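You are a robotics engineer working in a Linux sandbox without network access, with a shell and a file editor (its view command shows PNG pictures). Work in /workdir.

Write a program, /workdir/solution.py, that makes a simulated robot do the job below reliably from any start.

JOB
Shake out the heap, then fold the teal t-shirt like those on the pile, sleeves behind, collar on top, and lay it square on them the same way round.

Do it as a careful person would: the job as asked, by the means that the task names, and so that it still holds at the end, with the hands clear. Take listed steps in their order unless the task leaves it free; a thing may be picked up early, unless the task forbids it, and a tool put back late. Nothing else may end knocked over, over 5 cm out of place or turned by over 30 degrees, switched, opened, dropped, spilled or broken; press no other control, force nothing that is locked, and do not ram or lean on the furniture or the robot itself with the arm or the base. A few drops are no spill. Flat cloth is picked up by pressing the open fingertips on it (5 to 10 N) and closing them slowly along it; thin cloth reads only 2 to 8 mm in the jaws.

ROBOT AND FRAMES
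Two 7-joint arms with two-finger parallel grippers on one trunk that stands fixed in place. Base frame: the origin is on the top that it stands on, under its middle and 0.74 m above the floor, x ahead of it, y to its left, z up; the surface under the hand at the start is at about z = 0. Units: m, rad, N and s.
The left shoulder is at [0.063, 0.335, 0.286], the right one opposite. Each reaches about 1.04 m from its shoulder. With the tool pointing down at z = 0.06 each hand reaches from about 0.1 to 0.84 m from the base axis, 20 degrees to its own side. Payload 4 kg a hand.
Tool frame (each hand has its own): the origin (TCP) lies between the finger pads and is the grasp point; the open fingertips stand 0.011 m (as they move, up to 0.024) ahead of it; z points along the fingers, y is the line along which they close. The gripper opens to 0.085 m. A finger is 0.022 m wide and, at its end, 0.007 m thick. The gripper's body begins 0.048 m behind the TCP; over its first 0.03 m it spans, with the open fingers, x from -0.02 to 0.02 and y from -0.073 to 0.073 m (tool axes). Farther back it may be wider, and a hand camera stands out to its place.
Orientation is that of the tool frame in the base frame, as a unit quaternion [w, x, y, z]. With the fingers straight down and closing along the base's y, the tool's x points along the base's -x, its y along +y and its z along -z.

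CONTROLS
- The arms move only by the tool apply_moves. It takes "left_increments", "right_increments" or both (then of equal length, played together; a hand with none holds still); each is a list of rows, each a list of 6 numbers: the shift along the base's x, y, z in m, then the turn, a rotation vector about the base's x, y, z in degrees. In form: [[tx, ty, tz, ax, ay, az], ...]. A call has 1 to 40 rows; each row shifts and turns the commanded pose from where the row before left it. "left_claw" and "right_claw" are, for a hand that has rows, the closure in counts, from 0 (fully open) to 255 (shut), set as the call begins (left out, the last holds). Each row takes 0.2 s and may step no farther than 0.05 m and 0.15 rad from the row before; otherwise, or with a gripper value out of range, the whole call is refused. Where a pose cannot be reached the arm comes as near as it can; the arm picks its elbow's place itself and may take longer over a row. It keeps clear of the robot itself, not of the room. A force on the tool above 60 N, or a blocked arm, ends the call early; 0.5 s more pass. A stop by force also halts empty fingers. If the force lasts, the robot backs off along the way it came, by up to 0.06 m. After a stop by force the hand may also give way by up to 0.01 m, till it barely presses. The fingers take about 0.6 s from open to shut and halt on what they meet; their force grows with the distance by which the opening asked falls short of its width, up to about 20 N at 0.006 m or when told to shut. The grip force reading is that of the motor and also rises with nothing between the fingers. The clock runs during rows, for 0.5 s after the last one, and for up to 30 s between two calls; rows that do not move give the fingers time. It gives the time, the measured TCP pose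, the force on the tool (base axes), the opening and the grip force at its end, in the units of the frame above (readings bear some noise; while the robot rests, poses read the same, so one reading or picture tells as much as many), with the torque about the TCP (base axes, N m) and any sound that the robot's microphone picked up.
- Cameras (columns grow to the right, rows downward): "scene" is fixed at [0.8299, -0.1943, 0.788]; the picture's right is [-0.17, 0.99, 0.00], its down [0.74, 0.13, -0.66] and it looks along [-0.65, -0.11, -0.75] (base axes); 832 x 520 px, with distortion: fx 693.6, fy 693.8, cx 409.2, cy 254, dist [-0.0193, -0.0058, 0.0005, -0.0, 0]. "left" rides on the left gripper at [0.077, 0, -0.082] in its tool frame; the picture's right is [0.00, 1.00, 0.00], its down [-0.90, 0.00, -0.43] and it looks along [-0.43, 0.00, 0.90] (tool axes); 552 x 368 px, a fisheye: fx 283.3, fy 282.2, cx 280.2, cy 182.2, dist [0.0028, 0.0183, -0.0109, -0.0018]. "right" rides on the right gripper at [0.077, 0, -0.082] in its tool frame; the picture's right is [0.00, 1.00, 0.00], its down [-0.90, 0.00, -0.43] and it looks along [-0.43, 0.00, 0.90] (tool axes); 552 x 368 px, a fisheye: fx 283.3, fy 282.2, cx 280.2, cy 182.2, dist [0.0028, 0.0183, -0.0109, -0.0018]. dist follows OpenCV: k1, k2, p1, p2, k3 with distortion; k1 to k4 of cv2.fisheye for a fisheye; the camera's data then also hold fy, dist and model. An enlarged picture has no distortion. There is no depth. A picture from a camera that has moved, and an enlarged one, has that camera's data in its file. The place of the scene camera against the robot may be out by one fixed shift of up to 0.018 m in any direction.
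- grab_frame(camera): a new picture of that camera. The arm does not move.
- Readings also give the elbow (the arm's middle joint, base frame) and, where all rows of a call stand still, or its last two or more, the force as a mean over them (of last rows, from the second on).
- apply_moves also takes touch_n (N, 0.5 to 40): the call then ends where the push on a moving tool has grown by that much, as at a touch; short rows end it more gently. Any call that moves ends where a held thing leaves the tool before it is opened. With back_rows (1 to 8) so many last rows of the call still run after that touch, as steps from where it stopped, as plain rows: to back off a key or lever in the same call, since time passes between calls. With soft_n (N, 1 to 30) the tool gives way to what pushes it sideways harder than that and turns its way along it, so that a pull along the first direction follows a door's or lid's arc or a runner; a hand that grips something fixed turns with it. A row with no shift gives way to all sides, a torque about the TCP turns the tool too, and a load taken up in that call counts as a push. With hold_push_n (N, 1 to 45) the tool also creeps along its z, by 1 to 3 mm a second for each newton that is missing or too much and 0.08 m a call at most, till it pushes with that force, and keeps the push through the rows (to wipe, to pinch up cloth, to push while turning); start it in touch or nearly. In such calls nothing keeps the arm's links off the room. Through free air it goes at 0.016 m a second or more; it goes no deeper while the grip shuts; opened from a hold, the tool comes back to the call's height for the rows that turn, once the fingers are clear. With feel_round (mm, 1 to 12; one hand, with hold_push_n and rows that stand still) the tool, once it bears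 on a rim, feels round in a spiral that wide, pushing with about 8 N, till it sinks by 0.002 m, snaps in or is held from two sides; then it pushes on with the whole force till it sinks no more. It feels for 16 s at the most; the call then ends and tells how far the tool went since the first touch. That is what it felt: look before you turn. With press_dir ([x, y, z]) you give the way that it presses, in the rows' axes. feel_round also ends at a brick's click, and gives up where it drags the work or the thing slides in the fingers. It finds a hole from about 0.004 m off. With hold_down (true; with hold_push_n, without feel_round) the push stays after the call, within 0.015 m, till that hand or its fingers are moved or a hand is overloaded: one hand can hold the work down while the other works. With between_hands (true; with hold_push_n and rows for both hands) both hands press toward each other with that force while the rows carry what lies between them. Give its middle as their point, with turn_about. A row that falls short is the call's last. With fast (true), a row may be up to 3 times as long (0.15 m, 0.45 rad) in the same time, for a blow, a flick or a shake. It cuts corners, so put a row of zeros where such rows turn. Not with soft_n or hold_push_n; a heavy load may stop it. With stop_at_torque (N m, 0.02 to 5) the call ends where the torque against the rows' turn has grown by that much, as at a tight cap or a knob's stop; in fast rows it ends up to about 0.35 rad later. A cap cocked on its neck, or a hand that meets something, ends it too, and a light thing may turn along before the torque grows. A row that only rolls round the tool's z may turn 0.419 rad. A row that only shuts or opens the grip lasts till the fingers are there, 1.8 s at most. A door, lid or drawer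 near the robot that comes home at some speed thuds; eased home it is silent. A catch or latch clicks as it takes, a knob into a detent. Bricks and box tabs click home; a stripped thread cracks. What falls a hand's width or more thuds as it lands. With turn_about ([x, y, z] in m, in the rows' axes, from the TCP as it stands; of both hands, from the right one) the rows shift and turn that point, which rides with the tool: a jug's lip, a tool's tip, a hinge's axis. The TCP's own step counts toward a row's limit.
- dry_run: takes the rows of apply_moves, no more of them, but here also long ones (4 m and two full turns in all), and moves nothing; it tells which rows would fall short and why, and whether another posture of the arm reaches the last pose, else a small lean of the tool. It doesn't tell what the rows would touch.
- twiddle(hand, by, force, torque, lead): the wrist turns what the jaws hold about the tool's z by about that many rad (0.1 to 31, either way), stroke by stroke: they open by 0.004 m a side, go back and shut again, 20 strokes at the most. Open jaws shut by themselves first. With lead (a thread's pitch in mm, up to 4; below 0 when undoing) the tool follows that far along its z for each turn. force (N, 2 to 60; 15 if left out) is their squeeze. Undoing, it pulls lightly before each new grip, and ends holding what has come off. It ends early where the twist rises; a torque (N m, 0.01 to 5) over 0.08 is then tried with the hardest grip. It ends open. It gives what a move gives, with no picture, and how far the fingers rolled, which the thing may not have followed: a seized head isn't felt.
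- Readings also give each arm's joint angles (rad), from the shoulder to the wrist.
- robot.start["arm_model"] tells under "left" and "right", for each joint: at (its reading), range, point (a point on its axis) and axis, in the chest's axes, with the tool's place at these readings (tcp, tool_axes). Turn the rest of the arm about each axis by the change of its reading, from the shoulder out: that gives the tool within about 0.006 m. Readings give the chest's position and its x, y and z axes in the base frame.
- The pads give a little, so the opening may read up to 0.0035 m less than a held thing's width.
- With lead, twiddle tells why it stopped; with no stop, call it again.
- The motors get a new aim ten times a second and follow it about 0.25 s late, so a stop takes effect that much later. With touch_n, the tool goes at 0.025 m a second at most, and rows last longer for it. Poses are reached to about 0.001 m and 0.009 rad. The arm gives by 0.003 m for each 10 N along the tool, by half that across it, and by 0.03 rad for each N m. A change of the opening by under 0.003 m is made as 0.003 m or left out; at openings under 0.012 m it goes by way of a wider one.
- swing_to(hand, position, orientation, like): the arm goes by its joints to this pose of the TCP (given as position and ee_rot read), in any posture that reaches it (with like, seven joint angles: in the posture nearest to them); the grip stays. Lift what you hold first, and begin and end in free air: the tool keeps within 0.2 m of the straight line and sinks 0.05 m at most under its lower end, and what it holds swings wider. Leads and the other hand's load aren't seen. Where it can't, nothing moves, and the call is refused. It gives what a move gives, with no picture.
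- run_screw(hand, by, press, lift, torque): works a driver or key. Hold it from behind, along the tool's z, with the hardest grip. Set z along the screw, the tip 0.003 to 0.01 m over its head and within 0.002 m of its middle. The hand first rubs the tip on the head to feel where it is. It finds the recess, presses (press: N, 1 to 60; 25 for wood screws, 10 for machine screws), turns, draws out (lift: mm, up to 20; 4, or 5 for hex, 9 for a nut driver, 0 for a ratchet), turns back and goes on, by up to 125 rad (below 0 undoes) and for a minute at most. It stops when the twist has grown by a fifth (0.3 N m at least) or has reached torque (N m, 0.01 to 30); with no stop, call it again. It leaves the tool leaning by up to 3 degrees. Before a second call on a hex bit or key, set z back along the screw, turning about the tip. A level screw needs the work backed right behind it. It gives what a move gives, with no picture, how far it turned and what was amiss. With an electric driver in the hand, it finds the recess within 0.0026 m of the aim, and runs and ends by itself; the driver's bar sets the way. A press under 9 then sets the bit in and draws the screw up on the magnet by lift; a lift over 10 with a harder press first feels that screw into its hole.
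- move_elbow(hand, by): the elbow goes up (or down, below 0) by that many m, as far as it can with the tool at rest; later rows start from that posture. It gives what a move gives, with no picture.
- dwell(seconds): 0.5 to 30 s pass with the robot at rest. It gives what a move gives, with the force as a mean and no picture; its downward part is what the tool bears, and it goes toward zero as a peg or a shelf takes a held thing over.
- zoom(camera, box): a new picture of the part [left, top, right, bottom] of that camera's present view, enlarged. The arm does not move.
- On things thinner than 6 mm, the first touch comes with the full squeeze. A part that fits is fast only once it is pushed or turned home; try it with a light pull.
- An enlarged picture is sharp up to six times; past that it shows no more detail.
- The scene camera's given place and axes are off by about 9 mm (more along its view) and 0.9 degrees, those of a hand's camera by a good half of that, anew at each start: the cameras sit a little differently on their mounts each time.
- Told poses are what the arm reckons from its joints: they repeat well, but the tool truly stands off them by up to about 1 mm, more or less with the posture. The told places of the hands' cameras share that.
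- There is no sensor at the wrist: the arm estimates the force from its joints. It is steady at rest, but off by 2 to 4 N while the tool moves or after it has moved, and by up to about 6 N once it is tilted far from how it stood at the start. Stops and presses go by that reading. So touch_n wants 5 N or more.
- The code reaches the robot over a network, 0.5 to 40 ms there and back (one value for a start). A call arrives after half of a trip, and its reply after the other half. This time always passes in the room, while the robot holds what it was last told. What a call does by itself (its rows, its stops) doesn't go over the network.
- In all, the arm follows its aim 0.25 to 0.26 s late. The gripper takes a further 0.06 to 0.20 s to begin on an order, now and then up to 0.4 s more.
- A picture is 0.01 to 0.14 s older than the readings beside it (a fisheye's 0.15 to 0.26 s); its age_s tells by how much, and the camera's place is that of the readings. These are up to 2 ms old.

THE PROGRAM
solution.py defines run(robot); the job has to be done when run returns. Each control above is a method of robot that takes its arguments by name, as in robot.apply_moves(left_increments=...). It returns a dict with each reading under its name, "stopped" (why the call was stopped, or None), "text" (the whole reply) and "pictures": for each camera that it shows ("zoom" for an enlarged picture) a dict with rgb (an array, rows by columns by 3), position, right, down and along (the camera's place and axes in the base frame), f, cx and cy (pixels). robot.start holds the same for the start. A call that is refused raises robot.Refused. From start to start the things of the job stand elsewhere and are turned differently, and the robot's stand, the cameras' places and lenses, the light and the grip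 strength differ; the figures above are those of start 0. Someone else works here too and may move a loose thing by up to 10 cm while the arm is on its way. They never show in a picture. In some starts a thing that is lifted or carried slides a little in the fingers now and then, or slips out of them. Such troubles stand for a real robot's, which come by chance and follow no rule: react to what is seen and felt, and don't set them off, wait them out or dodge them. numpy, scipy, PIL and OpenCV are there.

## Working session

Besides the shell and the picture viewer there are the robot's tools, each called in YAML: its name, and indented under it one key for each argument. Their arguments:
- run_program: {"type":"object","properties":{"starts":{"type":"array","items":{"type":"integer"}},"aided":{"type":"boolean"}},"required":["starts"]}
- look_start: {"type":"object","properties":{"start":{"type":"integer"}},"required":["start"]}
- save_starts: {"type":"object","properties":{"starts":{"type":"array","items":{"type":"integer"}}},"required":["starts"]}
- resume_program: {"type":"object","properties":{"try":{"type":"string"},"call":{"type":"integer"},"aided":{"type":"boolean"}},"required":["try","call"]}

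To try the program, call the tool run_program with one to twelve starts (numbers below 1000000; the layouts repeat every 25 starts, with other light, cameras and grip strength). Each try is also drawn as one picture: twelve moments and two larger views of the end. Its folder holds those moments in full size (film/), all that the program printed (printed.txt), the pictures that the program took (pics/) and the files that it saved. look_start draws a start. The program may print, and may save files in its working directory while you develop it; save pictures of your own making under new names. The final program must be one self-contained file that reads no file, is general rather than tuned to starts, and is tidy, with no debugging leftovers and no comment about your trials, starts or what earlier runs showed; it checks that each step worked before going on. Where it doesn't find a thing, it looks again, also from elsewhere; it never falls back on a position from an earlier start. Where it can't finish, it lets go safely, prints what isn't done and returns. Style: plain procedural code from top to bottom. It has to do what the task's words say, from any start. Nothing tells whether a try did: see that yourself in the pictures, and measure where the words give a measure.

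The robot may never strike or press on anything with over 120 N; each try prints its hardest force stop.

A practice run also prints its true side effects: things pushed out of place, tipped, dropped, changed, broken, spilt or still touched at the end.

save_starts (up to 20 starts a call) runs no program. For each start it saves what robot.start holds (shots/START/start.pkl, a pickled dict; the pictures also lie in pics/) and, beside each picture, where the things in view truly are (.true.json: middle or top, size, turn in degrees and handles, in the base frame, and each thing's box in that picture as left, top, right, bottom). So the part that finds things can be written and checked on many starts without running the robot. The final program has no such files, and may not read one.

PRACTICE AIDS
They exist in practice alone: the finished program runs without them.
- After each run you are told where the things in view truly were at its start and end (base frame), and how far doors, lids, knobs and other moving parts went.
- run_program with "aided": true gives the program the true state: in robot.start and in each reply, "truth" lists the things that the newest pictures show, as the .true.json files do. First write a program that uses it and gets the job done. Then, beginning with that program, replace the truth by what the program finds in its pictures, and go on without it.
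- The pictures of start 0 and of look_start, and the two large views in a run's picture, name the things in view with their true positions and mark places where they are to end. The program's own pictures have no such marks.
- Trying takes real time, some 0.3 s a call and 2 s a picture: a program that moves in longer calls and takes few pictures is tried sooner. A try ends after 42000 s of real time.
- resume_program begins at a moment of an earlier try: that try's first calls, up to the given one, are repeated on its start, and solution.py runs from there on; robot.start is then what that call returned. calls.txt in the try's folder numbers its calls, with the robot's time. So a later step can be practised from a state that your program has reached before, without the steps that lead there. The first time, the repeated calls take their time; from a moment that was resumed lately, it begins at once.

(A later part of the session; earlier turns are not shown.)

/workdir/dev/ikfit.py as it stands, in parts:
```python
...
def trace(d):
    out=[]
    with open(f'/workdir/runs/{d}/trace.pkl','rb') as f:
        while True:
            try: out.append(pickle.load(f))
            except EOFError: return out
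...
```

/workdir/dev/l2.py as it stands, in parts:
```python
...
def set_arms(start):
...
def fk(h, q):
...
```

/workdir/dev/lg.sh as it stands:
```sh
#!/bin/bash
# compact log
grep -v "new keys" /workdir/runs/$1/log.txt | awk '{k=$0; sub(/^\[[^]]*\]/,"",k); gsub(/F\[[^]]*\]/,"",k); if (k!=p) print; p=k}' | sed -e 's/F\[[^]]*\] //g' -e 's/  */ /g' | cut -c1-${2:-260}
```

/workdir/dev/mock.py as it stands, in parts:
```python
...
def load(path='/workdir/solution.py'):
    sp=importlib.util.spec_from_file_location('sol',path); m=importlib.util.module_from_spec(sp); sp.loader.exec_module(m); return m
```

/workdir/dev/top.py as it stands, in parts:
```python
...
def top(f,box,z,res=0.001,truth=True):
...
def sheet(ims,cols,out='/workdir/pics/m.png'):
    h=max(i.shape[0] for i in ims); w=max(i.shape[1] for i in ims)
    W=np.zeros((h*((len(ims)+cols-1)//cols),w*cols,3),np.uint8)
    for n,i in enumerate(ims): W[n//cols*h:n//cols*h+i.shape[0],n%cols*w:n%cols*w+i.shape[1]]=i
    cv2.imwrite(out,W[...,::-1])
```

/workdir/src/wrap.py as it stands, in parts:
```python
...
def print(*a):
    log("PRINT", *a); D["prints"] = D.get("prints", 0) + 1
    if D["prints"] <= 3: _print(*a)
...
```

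```bash
cd /workdir; cat > dev/seq.py <<'E'
import sys,glob; sys.path.insert(0,'/workdir/dev')
from top import *
rows=[];N=int(sys.argv[1])
for a in sys.argv[2:]:
    fs=sorted(glob.glob('/workdir/runs/'+a+'/p*_next_step.pkl'))[:N]
    ims=[top(f,(-0.02,0.62,-0.86,0.04),0.004,0.003) for f in fs]
    ims+=[np.zeros_like(ims[0])]*(N-len(ims))
    rows.append(np.hstack(ims))
sheet(rows,1)
E
python3 dev/seq.py 6 017_start{429,458,488,516,544,570}
```

```text
(no output)
```

View /workdir/pics/m.png

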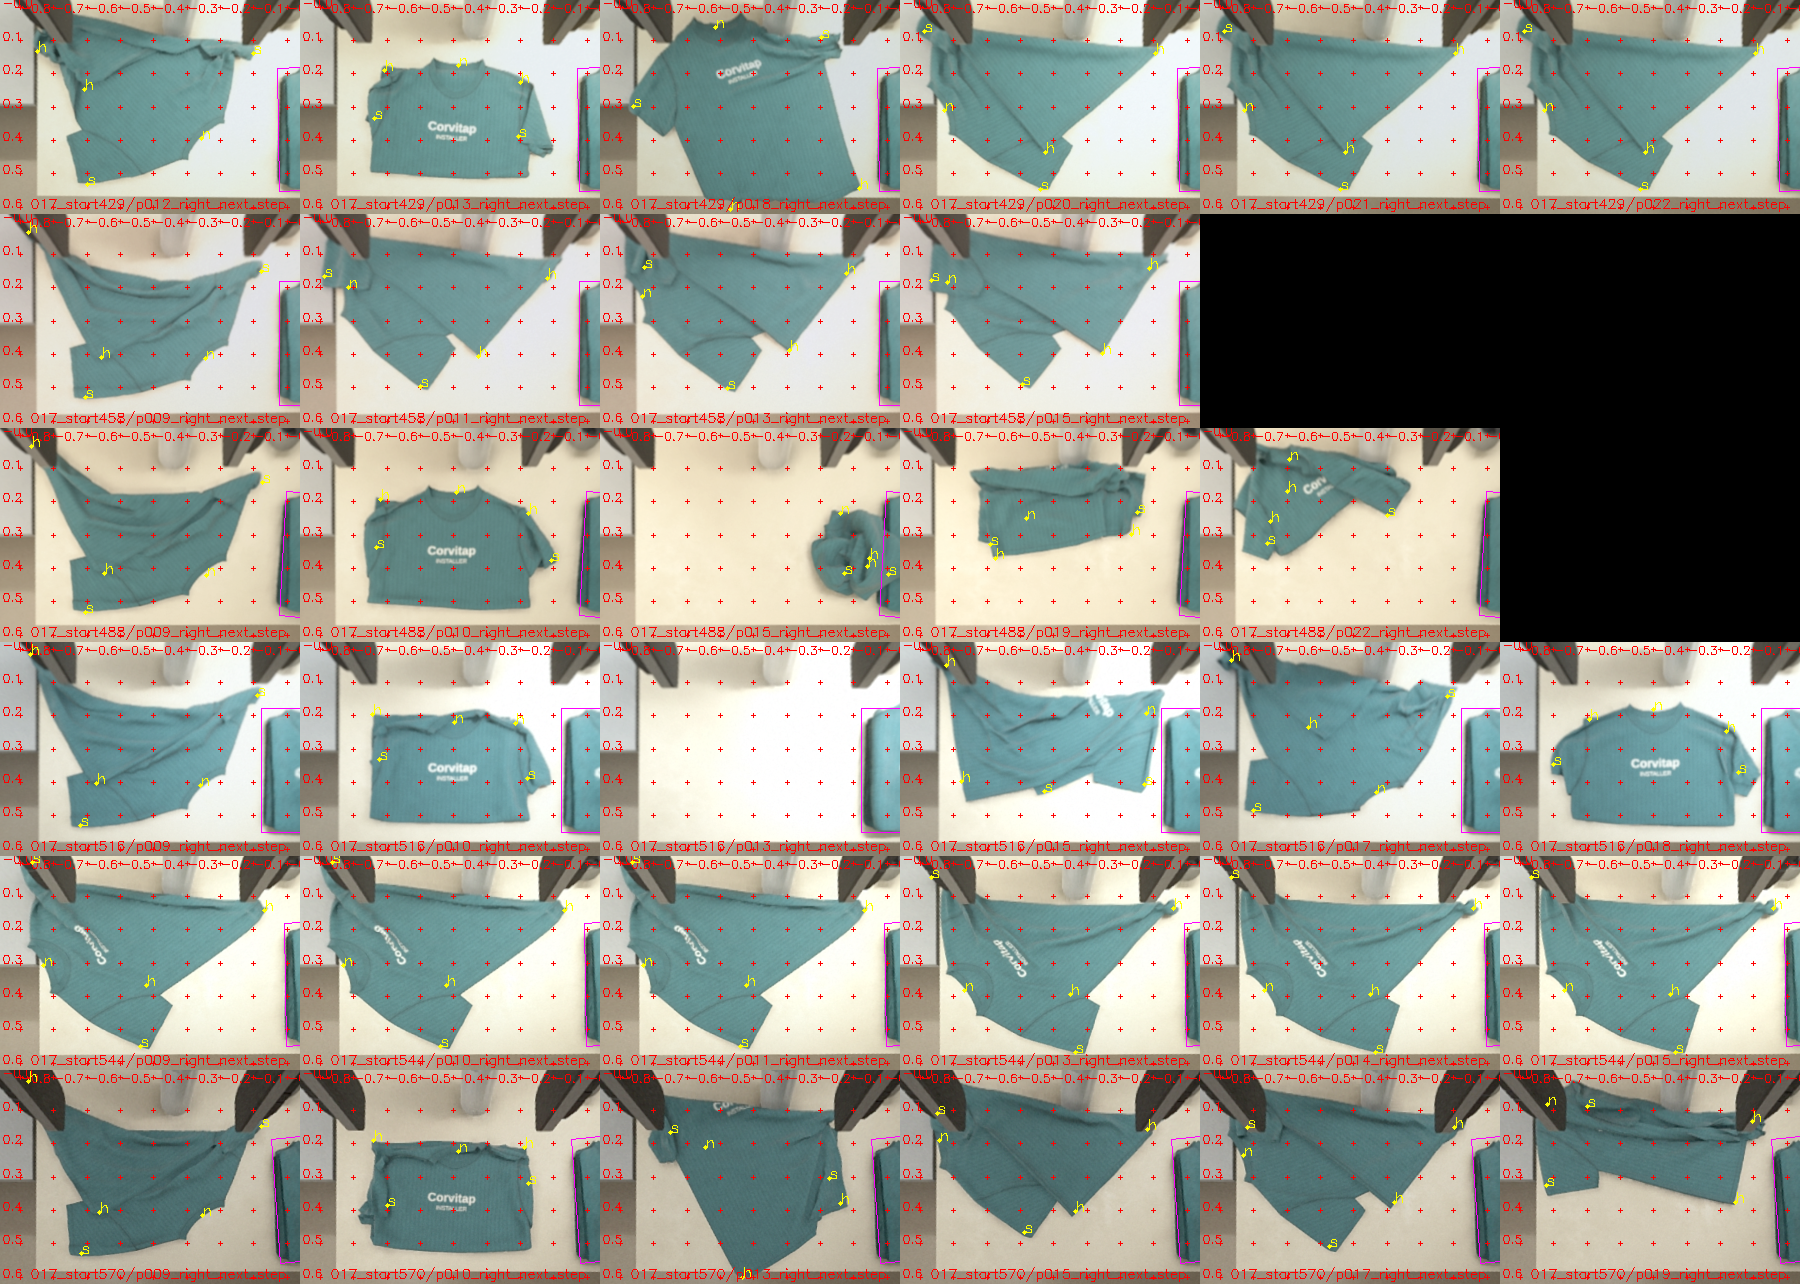

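```bash
cd /workdir; for s in 429 488; do dev/lg.sh 017_start$s 200 | grep -B3 -A2 "!! stopped" | sed 's/ q\[[^]]*\]//g'; echo; done; grep -c "!!" runs/017*/log.txt | tr '\n' ' '; grep -h "!!" runs/017*/log.txt | cut -c1-70 | sort | uniq -c; python3 - <<'E'
import pickle,numpy as np,json,cv2
ims=[]
for s in (2,3,6,18):
    z=pickle.load(open(f'shots/{s}/start.pkl','rb'))
    print(s,[np.round(z[h+k],2).tolist() for h in('left','right') for k in('_position','_joint angles')], np.round(z['pictures']['scene']['position'],2))
    T=json.load(open(__import__('glob').glob(f'shots/{s}/pics/*scene*.true.json')[0]))
    T=T['things'] if isinstance(T,dict) else T
    print('   ',[(t['name'][:6],t['centre'],t.get('yaw')) for t in T])
    if s in(2,18): ims.append(np.hstack([cv2.resize(z['pictures'][c]['rgb'],(w,400)) for c,w in(('scene',640),('left',600),('right',600))]))
cv2.imwrite('pics/m.png',np.vstack(ims)[...,::-1])
E
cat dev/emu.py dev/ikfit.py | head -120
```

```text
[2943s t=214.4 c121] set_jaws<pinch | l [ 0.371 -0.049 0.467] g4.5/26 | r [ 0.393 -0.169 0.025] g63.9/2
[3049s t=219.9 c122] set_jaws<let_go | l [ 0.371 -0.049 0.467] g4.5/26 | r [ 0.393 -0.169 0.025] g63.9/2
[3068s t=221.0 c123] let_go<pinch | l [ 0.371 -0.049 0.469] g4.5/26 | r [ 0.392 -0.17 0.173] g43.5/0
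 !! stopped stopped in row 3 (right hand): the held thing left the tool; the commanded pose is now the measured one
PRINT A step failed: stopped in row 3 (right hand): the held thing left the tool; the commanded pose is now the measured one
[3148s t=226.3 c124] shake<shake_out | l [ 0.369 -0.229 0.882] g4.5/26 | r [ 0.3 -0.719 0.324] g40.8/0

[2552s t=221.4 c105] swing_to swing<untwist | l [ 0.37 -0.049 0.318] g7.1/8 | r [ 0.366 -0.187 0.155] g65.1/0
[2568s t=222.6 c106] pinch<take_lowest_corner | l [ 0.37 -0.049 0.315] g7.1/9 | r [ 0.368 -0.186 0.04 ] g66.0/3
[2611s t=224.4 c107] pinch<take_lowest_corner | l [ 0.37 -0.049 0.319] g0.0/32 | r [ 0.368 -0.187 0.024] g66.7/2
 !! stopped stopped in row 3 (left hand): the held thing left the tool; the commanded pose is now the measured one
PRINT A step failed: stopped in row 3 (left hand): the held thing left the tool; the commanded pose is now the measured one
[2640s t=227.0 c108] look_down<next_step | l [0.378 0.103 0.325] g85.1/0 | r [ 0.428 -0.39 0.481] g85.1/0

runs/017_start400/log.txt:0 runs/017_start401/log.txt:1 runs/017_start405/log.txt:0 runs/017_start410/log.txt:0 runs/017_start412/log.txt:0 runs/017_start423/log.txt:0 runs/017_start429/log.txt:1 runs/017_start458/log.txt:0 runs/017_start488/log.txt:1 runs/017_start516/log.txt:0 runs/017_start544/log.txt:0 runs/017_start570/log.txt:0       1    !! refused swing_to it found no way there; nothing moved
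      1    !! stopped stopped in row 3 (left hand): the held thing left the to
      1    !! stopped stopped in row 3 (right hand): the held thing left the t
2 [[0.43, 0.52, 0.31], [0.05, 0.28, 0.7, 1.58, -0.18, 1.35, -2.48], [0.37, 0.06, 0.25], [0.93, 0.5, 0.04, 1.38, -0.02, 1.27, 2.26]] [-0.3  -0.39  1.18]
    [('teal t', [-0.188, 0.038, 0.041], None)]
3 [[0.47, 0.59, 0.29], [-0.22, 0.46, 0.56, 1.38, -0.24, 1.37, -2.36], [0.37, 0.05, 0.3], [0.88, 0.45, 0.0, 1.28, -0.0, 1.41, 2.26]] [-0.5   0.36  0.73]
    [('teal t', [-0.188, 0.038, 0.041], None)]
6 [[0.39, 0.43, 0.32], [0.39, 0.11, 0.78, 1.73, -0.08, 1.33, -2.74], [0.37, 0.04, 0.32], [0.87, 0.42, 0.01, 1.28, -0.0, 1.44, 2.28]] [-0.4  -0.2   0.72]
    [('teal t', [-0.188, 0.038, 0.041], None)]
18 [[0.44, 0.61, 0.27], [-0.49, 0.42, 0.22, 1.44, -0.09, 1.29, -2.42], [0.37, 0.06, 0.3], [0.91, 0.47, 0.02, 1.28, -0.01, 1.39, 2.26]] [-0.34  0.73  0.68]
    [('teal t', [-0.188, 0.038, 0.041], None)]
from l2 import *
def balls(h,q):
    p,R,pts,_=fk(h,q)
    out=[]
    def seg(a,b,r,n): out.extend([np.r_[a+(b-a)*t,r] for t in np.linspace(0,1,n)])
    seg(pts[0]*[1,1,0],pts[1],0.05,6); seg(pts[1],pts[3],0.058,9); seg(pts[3],pts[5],0.052,8); seg(pts[5],p-0.10*R[:,2],0.047,6)
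    for l,r in (((0,0,-0.05),.025),((0,0.04,-0.06),.025),((0,-0.04,-0.06),.025),((0,0,0),.018),((0.077,0,-0.09),.025),((0.06,0.025,-0.15),.025),((0.06,-0.025,-0.15),.025)):
        out.append(np.r_[p+R@l,r])
    return np.array(out)
def gapof(a,b): return (np.linalg.norm(a[:,None,:3]-b[None,:,:3],axis=2)-a[:,None,3]-b[None,:,3]).min()
def follow(ways,q=None,verbose=True):
    if q is None: q={h:ik(h,V(*w[0][0]),w[0][1])[0] for h,w in ways.items()}
    S['cmd']={h:(V(*w[0][0]),w[0][1]) for h,w in ways.items()}
    n=len(ways['left']); worst=9; err=0; mx={h:np.zeros(7) for h in HANDS}
    for i in range(n):
        rows,ends=rows_for({h:[w[i]] for h,w in ways.items()},0.25,0.7,False)
        for k in range(len(rows['left'])):
            for h in HANDS:
                p,R=S['cmd'][h]; r=V(*rows[h][k]); p=p+r[:3]; R=cv2.Rodrigues(np.radians(r[3:]))[0]@R; S['cmd'][h]=(p,R)
                q[h],e=ik(h,p,R,q[h],12); err=max(err,e); mx[h]=np.maximum(mx[h],np.abs(q[h]))
            g=gapof(balls('left',q['left']),balls('right',q['right'])); worst=min(worst,g)
        if verbose: print('  ',i,'gap %.3f err %.3f'%(g,err),np.round(q['left'],1),np.round(q['right'],1))
    return round(worst,3),round(err,3),{h:np.round(v,1) for h,v in mx.items()}
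set_arms(pickle.load(open('/workdir/shots/0/start.pkl','rb')))
import sys,pickle; sys.path.insert(0,'/workdir/dev')
from emu import *
def trace(d):
    out=[]
    with open(f'/workdir/runs/{d}/trace.pkl','rb') as f:
        while True:
            try: out.append(pickle.load(f))
            except EOFError: return out
def jac(h,q):
    p,R,pts,axs=fk(h,q); return p,R,np.vstack([np.cross(axs,p-pts).T,0.3*axs.T])
def step(h,q,p,R,g=None,it=6):
    for i in range(it):
        p1,R1,J=jac(h,q); e=np.r_[p-p1,0.3*rotvec(R@R1.T)]
        Ji=J.T@np.linalg.inv(J@J.T+1e-5*np.eye(6)); dq=Ji@e
        if g is not None and i==0: v=g(h,q); dq+=v-Ji@(J@v)
        q=q+dq
    return q
if __name__=='__main__':
  np.set_printoptions(precision=2,suppress=True,linewidth=200)
  for d in sys.argv[1:]:
    T=[x for x in trace(d) if x[0]!='grab_frame']
    for (n0,k0,r0),(n,k,r) in zip(T,T[1:]):
        if n in('move_elbow','swing_to'):
            h=k['hand']; print(n,h,round(r['t']-r0['t'],1),V(*r0[h+'_joint angles']),V(*r[h+'_joint angles']),r0[h+'_elbow'],r[h+'_elbow'],[ (x,r[x]) for x in r if x not in r0],r['stopped'])
        if n!='apply_moves' or d!=sys.argv[1]: continue
        for h in ['right']:
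            if h+'_increments' not in k: continue
            q=V(*r0[h+'_joint angles']); p,R=fk(h,q)[:2]
            for row in k[h+'_increments']:
                for _ in range(2):
                    p=p+V(*row[:3])/2; R=cv2.Rodrigues(np.radians(row[3:])/2)[0]@R; q=step(h,q,p,R)
            print(len(k[h+'_increments']),round(r['t']-r0['t'],1),V(*r[h+'_joint angles']),V(*r[h+'_joint angles'])-q)
```

View /workdir/pics/m.png

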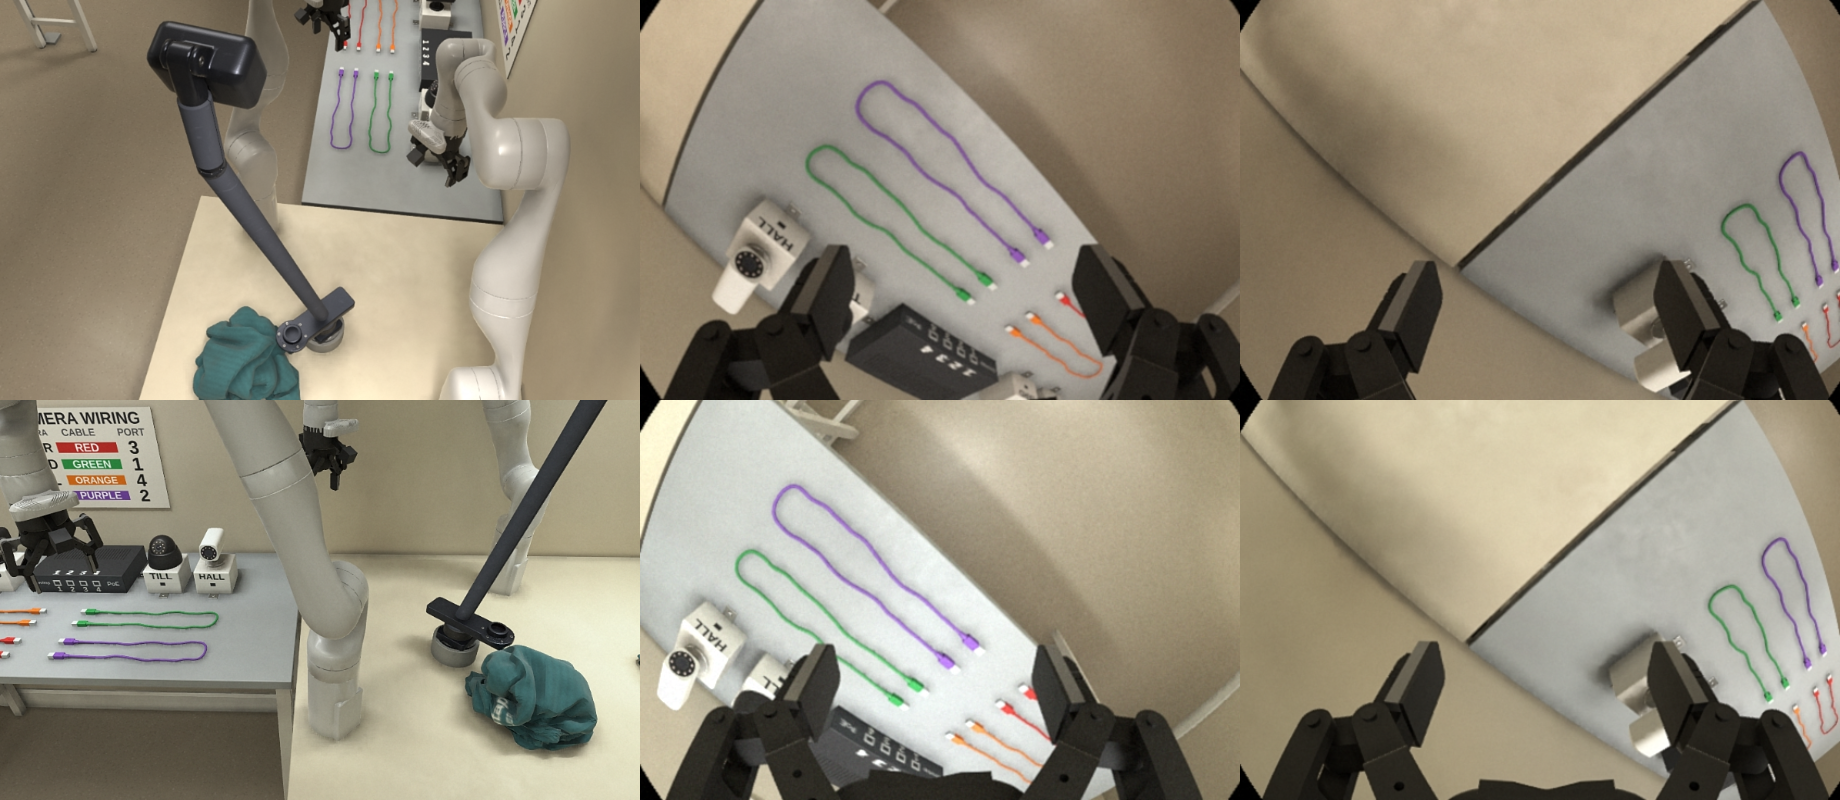

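```bash
cd /workdir; grep -E " c1(1[3-9]|2[0-3])\]" runs/017_start429/log.txt | sed 's/  */ /g' | cut -c1-250; echo; grep -E " c(8[0-9]|9[0-9]|10[0-7])\]" runs/017_start488/log.txt | sed 's/ q\[[^]]*\]//g;s/  */ /g' | cut -c1-170; python3 - <<'E'
import sys; sys.path.insert(0,'dev')
from ikfit import trace
T=trace('017_start429')
for i in (116,120): print(T[i][1],T[i][2]['text'][:600])
E
```

```text
[2705s t=202.2 c114] pinch<take_lowest_corner | l [ 0.37 -0.049 0.468] F[-1 -1 -3] g4.5/26 q[ 1.3 -0.1 0.4 1.7 0.1 0.9 -0.1] | r [ 0.392 -0.169 0.155] F[-1 -2 0] g65.1/0 q[ 0.6 0.3 0.2 2. -0.1 0.8 -2.4]
[2737s t=203.9 c115] pinch<take_lowest_corner | l [ 0.371 -0.049 0.469] F[-2 -3 -9] g4.5/26 q[ 1.3 -0.1 0.4 1.6 0.1 0.9 -0. ] | r [ 0.394 -0.169 0.04 ] F[-2 0 6] g68.7/2 q[ 0.5 0.6 0.1 2.1 -0.2 0.4 -2.4]
[2769s t=205.6 c116] pinch<take_lowest_corner | l [ 0.371 -0.049 0.467] F[-2 -3 -8] g4.5/26 q[ 1.3 -0.1 0.4 1.6 0.1 0.9 -0. ] | r [ 0.394 -0.169 0.02 ] F[-1 -1 10] g69.9/3 q[ 0.5 0.6 0.1 2.1 -0.2 0.4 -2.3]
[2794s t=206.8 c117] pinch<take_lowest_corner | l [ 0.371 -0.049 0.467] F[-2 -3 -8] g4.5/26 q[ 1.3 -0.1 0.4 1.6 0.1 0.9 -0. ] | r [ 0.393 -0.169 0.022] F[0 1 5] g64.5/2 q[ 0.5 0.6 0.1 2.1 -0.2 0.4 -2.3]
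[2808s t=207.5 c118] pinch<take_lowest_corner | l [ 0.371 -0.049 0.467] F[-2 -3 -7] g4.5/25 q[ 1.3 -0.1 0.4 1.6 0.1 0.9 -0. ] | r [ 0.393 -0.169 0.024] F[-1 0 3] g63.9/2 q[ 0.5 0.6 0.1 2.1 -0.2 0.4 -2.3]
[2822s t=208.2 c119] pinch<take_lowest_corner | l [ 0.371 -0.049 0.468] F[-2 -3 -7] g4.5/26 q[ 1.3 -0.1 0.4 1.6 0.1 0.9 -0. ] | r [ 0.393 -0.169 0.025] F[0 0 4] g63.9/2 q[ 0.5 0.6 0.1 2.1 -0.2 0.4 -2.3]
[2929s t=213.7 c120] pinch<take_lowest_corner | l [ 0.371 -0.049 0.467] F[-2 -2 -7] g4.5/26 q[ 1.3 -0.1 0.4 1.6 0.1 0.9 -0. ] | r [ 0.393 -0.169 0.025] F[0 0 4] g63.9/2 q[ 0.5 0.6 0.1 2.1 -0.2 0.4 -2.3]
[2943s t=214.4 c121] set_jaws<pinch | l [ 0.371 -0.049 0.467] F[-2 -2 -7] g4.5/26 q[ 1.3 -0.1 0.4 1.6 0.1 0.9 -0. ] | r [ 0.393 -0.169 0.025] F[0 0 4] g63.9/2 q[ 0.5 0.6 0.1 2.1 -0.2 0.4 -2.3]
[3049s t=219.9 c122] set_jaws<let_go | l [ 0.371 -0.049 0.467] F[-2 -3 -7] g4.5/26 q[ 1.3 -0.1 0.4 1.6 0.1 0.9 -0. ] | r [ 0.393 -0.169 0.025] F[0 0 4] g63.9/2 q[ 0.5 0.6 0.1 2.1 -0.2 0.4 -2.3]
[3068s t=221.0 c123] let_go<pinch | l [ 0.371 -0.049 0.469] F[-1 -2 -3] g4.5/26 q[ 1.3 -0.1 0.4 1.6 0.1 0.9 -0. ] | r [ 0.392 -0.17 0.173] F[-2 0 -1] g43.5/0 q[ 0.6 0.3 0.2 2. -0.1 0.9 -2.5]

[1412s t=153.4 c80] swing_to swing<untwist | l [ 0.499 -0.256 0.156] F[0 0 1] g60.0/0 | r [ 0.254 -0.253 0.157] F[0 1 0] g60.5/0
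[1419s t=154.8 c81] pinch<fold_onto_pile | l [ 0.498 -0.258 0.038] F[0 0 0] g60.0/0 | r [ 0.258 -0.252 0.037] F[0 2 1] g60.5/0
[1436s t=155.7 c82] pinch<fold_onto_pile | l [ 0.499 -0.259 0.024] F[1 1 4] g60.0/1 | r [ 0.257 -0.253 0.023] F[ 1 -1 11] g60.7/2
[1466s t=157.0 c83] pinch<fold_onto_pile | l [ 0.499 -0.259 0.027] F[0 1 6] g43.2/1 | r [ 0.258 -0.253 0.026] F[ 0 0 10] g44.4/3
[1496s t=158.2 c84] pinch<fold_onto_pile | l [ 0.499 -0.26 0.029] F[2 0 6] g29.7/1 | r [ 0.258 -0.253 0.028] F[1 1 8] g30.4/2
[1531s t=159.5 c85] pinch<fold_onto_pile | l [ 0.499 -0.259 0.029] F[2 0 4] g14.7/2 | r [ 0.258 -0.253 0.029] F[ 0 -1 8] g14.5/2
[1685s t=165.1 c86] pinch<fold_onto_pile | l [ 0.498 -0.26 0.03 ] F[1 0 6] g8.5/12 | r [ 0.258 -0.253 0.029] F[ 0 -1 7] g8.0/14
[1708s t=165.8 c87] set_jaws<pinch | l [ 0.498 -0.26 0.03 ] F[1 0 6] g8.5/12 | r [ 0.258 -0.253 0.029] F[ 0 -1 7] g8.0/13
[1852s t=172.3 c88] fold_onto_pile<next_step | l [0.511 0.173 0.537] F[0 0 1] g7.6/10 | r [0.266 0.173 0.539] F[-1 0 0] g7.1/11
[1886s t=174.1 c89] set_jaws<fold_onto_pile | l [0.511 0.173 0.537] F[1 0 0] g7.6/9 | r [0.267 0.173 0.537] F[-2 -1 2] g40.5/0
[2015s t=182.2 c90] swing_to swing<untwist | l [0.511 0.173 0.538] F[1 0 1] g7.6/9 | r [0.267 0.173 0.537] F[-2 1 -1] g40.5/0
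[2120s t=188.7 c91] shake<shake_out | l [ 0.369 -0.229 0.883] F[1 2 3] g7.1/9 | r [ 0.3 -0.72 0.324] F[ 0 2 -1] g40.5/0
[2233s t=196.5 c92] shake<shake_out | l [ 0.368 -0.229 0.884] F[2 2 3] g7.1/8 | r [ 0.3 -0.72 0.324] F[ 0 2 -1] g40.5/0
[2316s t=203.2 c93] swing_to swing<untwist | l [ 0.368 -0.229 0.883] F[2 2 3] g7.1/8 | r [ 0.3 -0.72 0.324] F[-1 0 0] g40.5/0
[2346s t=205.5 c94] take_lowest_corner<shake_out | l [ 0.322 -0.447 0.8 ] F[2 2 4] g7.1/8 | r [ 0.3 -0.72 0.324] F[-1 0 0] g40.5/0
[2387s t=209.0 c95] take_lowest_corner<shake_out | l [ 0.37 -0.048 0.617] F[2 2 2] g7.1/8 | r [ 0.38 -0.536 0.304] F[0 0 0] g85.1/0
[2399s t=210.0 c96] dwell take_lowest_corner<shake_out | l [ 0.37 -0.047 0.617] F[2 2 2] g7.1/8 | r [ 0.38 -0.536 0.303] F[0 1 0] g85.1/0
[2435s t=212.8 c98] take_lowest_corner<shake_out | l [ 0.37 -0.048 0.467] F[1 0 1] g7.1/8 | r [ 0.38 -0.536 0.303] F[0 2 0] g85.1/0
[2447s t=213.8 c99] dwell take_lowest_corner<shake_out | l [ 0.37 -0.049 0.468] F[0 0 2] g7.1/9 | r [ 0.379 -0.536 0.304] F[0 2 0] g85.1/0
[2488s t=216.6 c101] take_lowest_corner<shake_out | l [ 0.37 -0.048 0.319] F[1 1 3] g7.1/8 | r [ 0.38 -0.536 0.303] F[-1 1 0] g85.1/0
[2502s t=217.6 c102] dwell take_lowest_corner<shake_out | l [ 0.37 -0.049 0.319] F[0 1 3] g7.1/8 | r [ 0.379 -0.536 0.303] F[-1 1 -1] g85.1/0
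[2528s t=219.6 c104] pinch<take_lowest_corner | l [ 0.37 -0.049 0.318] F[0 1 3] g7.1/8 | r [ 0.366 -0.188 0.155] F[-1 2 0] g65.1/0
[2552s t=221.4 c105] swing_to swing<untwist | l [ 0.37 -0.049 0.318] F[0 1 3] g7.1/8 | r [ 0.366 -0.187 0.155] F[-1 2 0] g65.1/0
[2568s t=222.6 c106] pinch<take_lowest_corner | l [ 0.37 -0.049 0.315] F[ 2 0 -3] g7.1/9 | r [ 0.368 -0.186 0.04 ] F[ 0 2 10] g66.0/3
[2611s t=224.4 c107] pinch<take_lowest_corner | l [ 0.37 -0.049 0.319] F[1 2 4] g0.0/32 | r [ 0.368 -0.187 0.024] F[-1 2 5] g66.7/2
{'right_increments': [[-6.234917002134743e-06, -1.0784072880992701e-05, 0.0034827881353046083, 0.0, 0.0, 0.0]], 'right_claw': 109, 'fast': False} t: 206.8
left_position: [0.3708, -0.0487, 0.4672]
left_ee_rot: [0.146, 0.848, -0.402, 0.312]
left_ft_force: [-1.6, -2.7, -7.8]
left_wrist_torque: [0.4, -0.29, 0.26]
left_finger_gap: 0.0045
left_gripper_force: 26.0
left_joint angles: [1.321, -0.075, 0.401, 1.648, 0.061, 0.86, -0.045]
left_elbow: [0.058, 0.3602, 0.706]
right_position: [0.3925, -0.1688, 0.0219]
right_ee_rot: [0.002, -0.5, 0.866, 0.004]
right_ft_force: [-0.4, 0.7, 5.4]
right_wrist_torque: [0.16, -0.02, 0.0]
right_finger_gap: 0.0645
right_gripper_force: 2.1
right_joint angles: [0.52, 0.641, 0.11, 2.122, -0.201, 0.386, -2.34]
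right_
{'right_increments': [[0.0, 0.0, 0.0, 0.0, 0.0, 0.0]], 'right_claw': 255, 'fast': False} t: 214.4
left_position: [0.3708, -0.0487, 0.4674]
left_ee_rot: [0.146, 0.848, -0.402, 0.312]
left_ft_force: [-1.7, -2.5, -7.0]
left_mean force: [-1.66, -2.54, -7.04]
left_wrist_torque: [0.38, -0.3, 0.26]
left_finger_gap: 0.0045
left_gripper_force: 26.0
left_joint angles: [1.321, -0.075, 0.401, 1.648, 0.061, 0.86, -0.045]
left_elbow: [0.058, 0.3602, 0.706]
right_position: [0.3926, -0.1687, 0.0254]
right_ee_rot: [0.002, -0.5, 0.866, 0.004]
right_ft_force: [0.1, -0.1, 4.0]
right_mean force: [0.02, -0.07, 3.94]
right_wrist_torque: [0.26, -0.04, -0.05]
right_finger_gap: 0.0639
right_gripper_force: 
```

```bash
cd /workdir; cp -r src dev/src_017; cat dev/l2.py | head -60; cat dev/raw.py dev/half.py; python3 - <<'E'
import pickle,numpy as np,cv2,sys
sys.path.insert(0,'dev')
import emu
from scipy.spatial.transform import Rotation as R
np.set_printoptions(precision=3,suppress=True,linewidth=200)
z=pickle.load(open('shots/2/start.pkl','rb')); emu.set_arms(z); m=z['arm_model']
links=np.linalg.norm(np.diff(np.vstack([np.array(m['left']['point'])[1::2],m['left']['tcp']]),axis=0),axis=1); print(links)
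for h,S in(('left',1),('right',-1)):
    J=np.array(m[h]['point'])+z['chest position']; s=np.r_[J[0,:2],J[1,2]]
    for q in (z[h+'_joint angles'],[0.2,-0.7,2.4,1.3,0.4,1,0.5]):
        a=np.array(q)*[-S,1,-S,1,-S,1,-S]
        U=R.from_euler('ZYZ',a[:3]); F=U*R.from_euler('Y',a[3]); T=F*R.from_euler('ZYZ',a[4:]+[0,0,np.pi])
        p=s+links@[x.apply([0,0,1]) for x in(U,F,T)]; p0,R0=emu.fk(h,np.array(q))[:2]
        print(h,s,p-p0,(T*R.from_matrix(R0).inv()).as_rotvec())
import glob,os
for d in sorted(map(int,os.listdir('shots'))):
    z=pickle.load(open(f'shots/{d}/start.pkl','rb')); p=z['pictures']['scene']; rgb=p['rgb']
    light=rgb.sum(-1); c=(rgb*(200/np.median(rgb[light>=np.percentile(light,85)],axis=0))).astype('f4'); c=cv2.GaussianBlur(c,(0,0),1.5)
    t=(c[...,1:].min(-1)-c[...,0])/(c.sum(-1)+30)>0.07
    t=cv2.morphologyEx(t.astype('u1'),cv2.MORPH_OPEN,np.ones((7,7))); v,u=np.nonzero(t)
    ray=np.c_[(u-p['cx'])/p['f'],(v-p['cy'])/p['f'],np.ones(len(u))]@np.array([p['right'],p['down'],p['along']]); q=p['position']+ray*((0.04-p['position'][2])/ray[:,2:])
    print(d,len(u),np.round(np.median(q,0)[:2],2) if len(u) else None,end=' | ')
E
```

```text
import time, pickle, os
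import numpy as np
import cv2
from scipy.spatial.transform import Rotation as Rot

HANDS = ("left", "right")
S = {}
np.set_printoptions(precision=3, suppress=True, linewidth=200)

def log(*a):
    with open("log.txt", "a") as f: print(*a, file=f)
def V(*a): return np.array(a, float)
def unit(v): return np.asarray(v, float) / (np.linalg.norm(v) + 1e-12)
def rot(axis, deg): return cv2.Rodrigues(np.radians(deg) * unit(axis))[0]
def RZ(d): return rot([0,0,1], d)
def RY(d): return rot([0,1,0], d)
def RX(d): return rot([1,0,0], d)
def rotvec(R): return Rot.from_matrix(R).as_rotvec()
def bearing(v): return np.degrees(np.arctan2(v[1], v[0]))
def tool(yaw, tilt=0, toward=None):
    """camera side toward the bearing yaw; fingers lean by tilt from straight down toward the bearing toward"""
    toward = yaw if toward is None else toward
    return RZ(toward) @ RY(-tilt) @ RZ(yaw - toward) @ np.diag([1.0, -1, -1])
def measured(h):
    r = S["last"]; q = r[h + "_ee_rot"]
    return np.array(r[h + "_position"]), Rot.from_quat([q[1], q[2], q[3], q[0]]).as_matrix()
def begin(robot):
    S.update(robot=robot, last=robot.start, n=0, t0=time.time(), calls=0)
    S["cmd"] = {h: measured(h) for h in HANDS}
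    set_arms(robot.start if "arm_model" in robot.start else pickle.load(open("/workdir/shots/0/start.pkl", "rb")))
def show(tag=""):
    r = S["last"]
    log(f"[{time.time()-S['t0']:.0f}s t={r['t']:.1f} call {S['calls']}] {tag} stop={r['stopped']}")
    for h in HANDS:
        log("   ", h[0], V(*r[h+"_position"]), "F", r[h+"_ft_force"], "gap", r[h+"_finger_gap"], r[h+"_gripper_force"], "q", np.round(r[h+"_joint angles"], 2))
    for k in r:
        if "reach" in k or "short" in k: log("    !!", k, r[k])
def rows_for(ways, speed, turn, ease=True):
    n = max(len(w) for w in ways.values())
    pts = {}
    for h, w in ways.items():
        pts[h] = [S["cmd"][h]]
        for p, R in list(w) + [(None, None)] * (n - len(w)):
            pts[h].append((pts[h][-1][0] if p is None else np.array(p, float), pts[h][-1][1] if R is None else R))
    cost = [max(max(np.linalg.norm(w[i+1][0] - w[i][0]) / (0.2 * speed), np.linalg.norm(rotvec(w[i+1][1] @ w[i][1].T)) / (0.2 * turn)) for w in pts.values()) + 1e-6 for i in range(n)]
    at = np.r_[0, np.cumsum(cost)]
    k = max(1, int(np.ceil(at[-1] + (1 if ease and at[-1] > 3 else 0) - 1e-3)))
    wgt = np.ones(k)
    if ease and at[-1] > 3: wgt[0] = wgt[-1] = 0.5
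    s = np.interp(np.cumsum(wgt) / wgt.sum() * at[-1], at, np.arange(n + 1))
    rows = {}
    for h, w in pts.items():
        rows[h] = []; p0, R0 = w[0]
        for x in s:
            i = min(int(x), n - 1); f = x - i
            p = w[i][0] + f * (w[i+1][0] - w[i][0]); R = cv2.Rodrigues(f * rotvec(w[i+1][1] @ w[i][1].T))[0] @ w[i][1]
            rows[h].append([float(v) for v in np.r_[p - p0, np.degrees(rotvec(R @ R0.T))]]); p0, R0 = p, R
    return rows, {h: w[-1] for h, w in pts.items()}
def go(left=None, right=None, speed=0.245, turn=0.72, ease=True, **kw):
    ways = {h: ([g] if isinstance(g, tuple) else g) for h, g in (("left", left), ("right", right)) if g is not None}
import sys,glob,pickle; sys.path.insert(0,'/workdir/dev')
from top import *
cols,w=int(sys.argv[1]),int(sys.argv[2]); ims=[]
for a in sys.argv[3:]:
    for f in sorted(glob.glob('/workdir/runs/'+a+'*.pkl')):
        p,T=pickle.load(open(f,'rb')); im=p['rgb']
        im=cv2.resize(np.clip(255*(im/255.)**0.75,0,255).astype(np.uint8),(w,int(w*im.shape[0]/im.shape[1])),interpolation=cv2.INTER_AREA)
        cv2.putText(im,'/'.join(f.split('/')[-2:])[:-4],(3,12),0,0.4,(255,0,0)); ims.append(im)
sheet(ims,cols)
import sys,glob; sys.path.insert(0,'/workdir/dev')
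from top import *
ims=[]
for d in sorted(sum([glob.glob('/workdir/runs/'+a+'*') for a in sys.argv[1:]],[])):
    f=sorted(glob.glob(d+'/p*next_step.pkl'))
    if f: ims.append(top(f[-1],(0.1,0.6,-0.78,-0.02),0.004,0.002))
sheet(ims,4)
[0.421 0.314 0.31 ]
left [0.06  0.33  0.286] [-0.029 -0.406  0.002] [-0.003  0.    -0.109]
left [0.06  0.33  0.286] [-0.123 -0.573 -0.006] [ 0.231 -0.047  2.385]
right [ 0.06  -0.33   0.286] [-0.021  0.016  0.   ] [-0.001 -0.001  1.852]
right [ 0.06  -0.33   0.286] [-0.123  0.572 -0.006] [-0.231 -0.047 -2.385]
0 40937 [ 0.42 -0.02] | 1 49827 [ 0.37 -0.03] | 2 11816 [-0.17  0.02] | 3 18580 [-0.18  0.02] | 4 28271 [ 0.37 -0.29] | 5 46859 [ 0.34 -0.01] | 6 18330 [-0.17  0.03] | 7 67119 [0.39 0.02] | 8 37202 [ 0.32 -0.19] | 9 37547 [ 0.34 -0.21] | 10 45485 [ 0.4  -0.02] | 11 57176 [ 0.37 -0.  ] | 12 39017 [ 0.35 -0.1 ] | 13 41666 [ 0.36 -0.18] | 14 47027 [ 0.35 -0.2 ] | 15 44278 [ 0.36 -0.02] | 16 61912 [ 0.4  -0.07] | 17 46523 [ 0.35 -0.2 ] | 18 15213 [-0.22  0.02] | 19 66606 [ 0.4 -0. ] | 20 26577 [ 0.37 -0.03] | 21 55187 [ 0.36 -0.  ] | 22 36992 [ 0.32 -0.  ] | 23 60594 [ 0.36 -0.  ] | 24 43598 [ 0.32 -0.2 ] | 25 60726 [0.4  0.04] | 26 36929 [ 0.35 -0.06] | 27 12520 [-0.18  0.04] | 28 16631 [-0.18  0.05] | 31 14922 [-0.18  0.04] | 52 17902 [-0.18  0.04] | 53 16547 [-0.18  0.05] | 
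```

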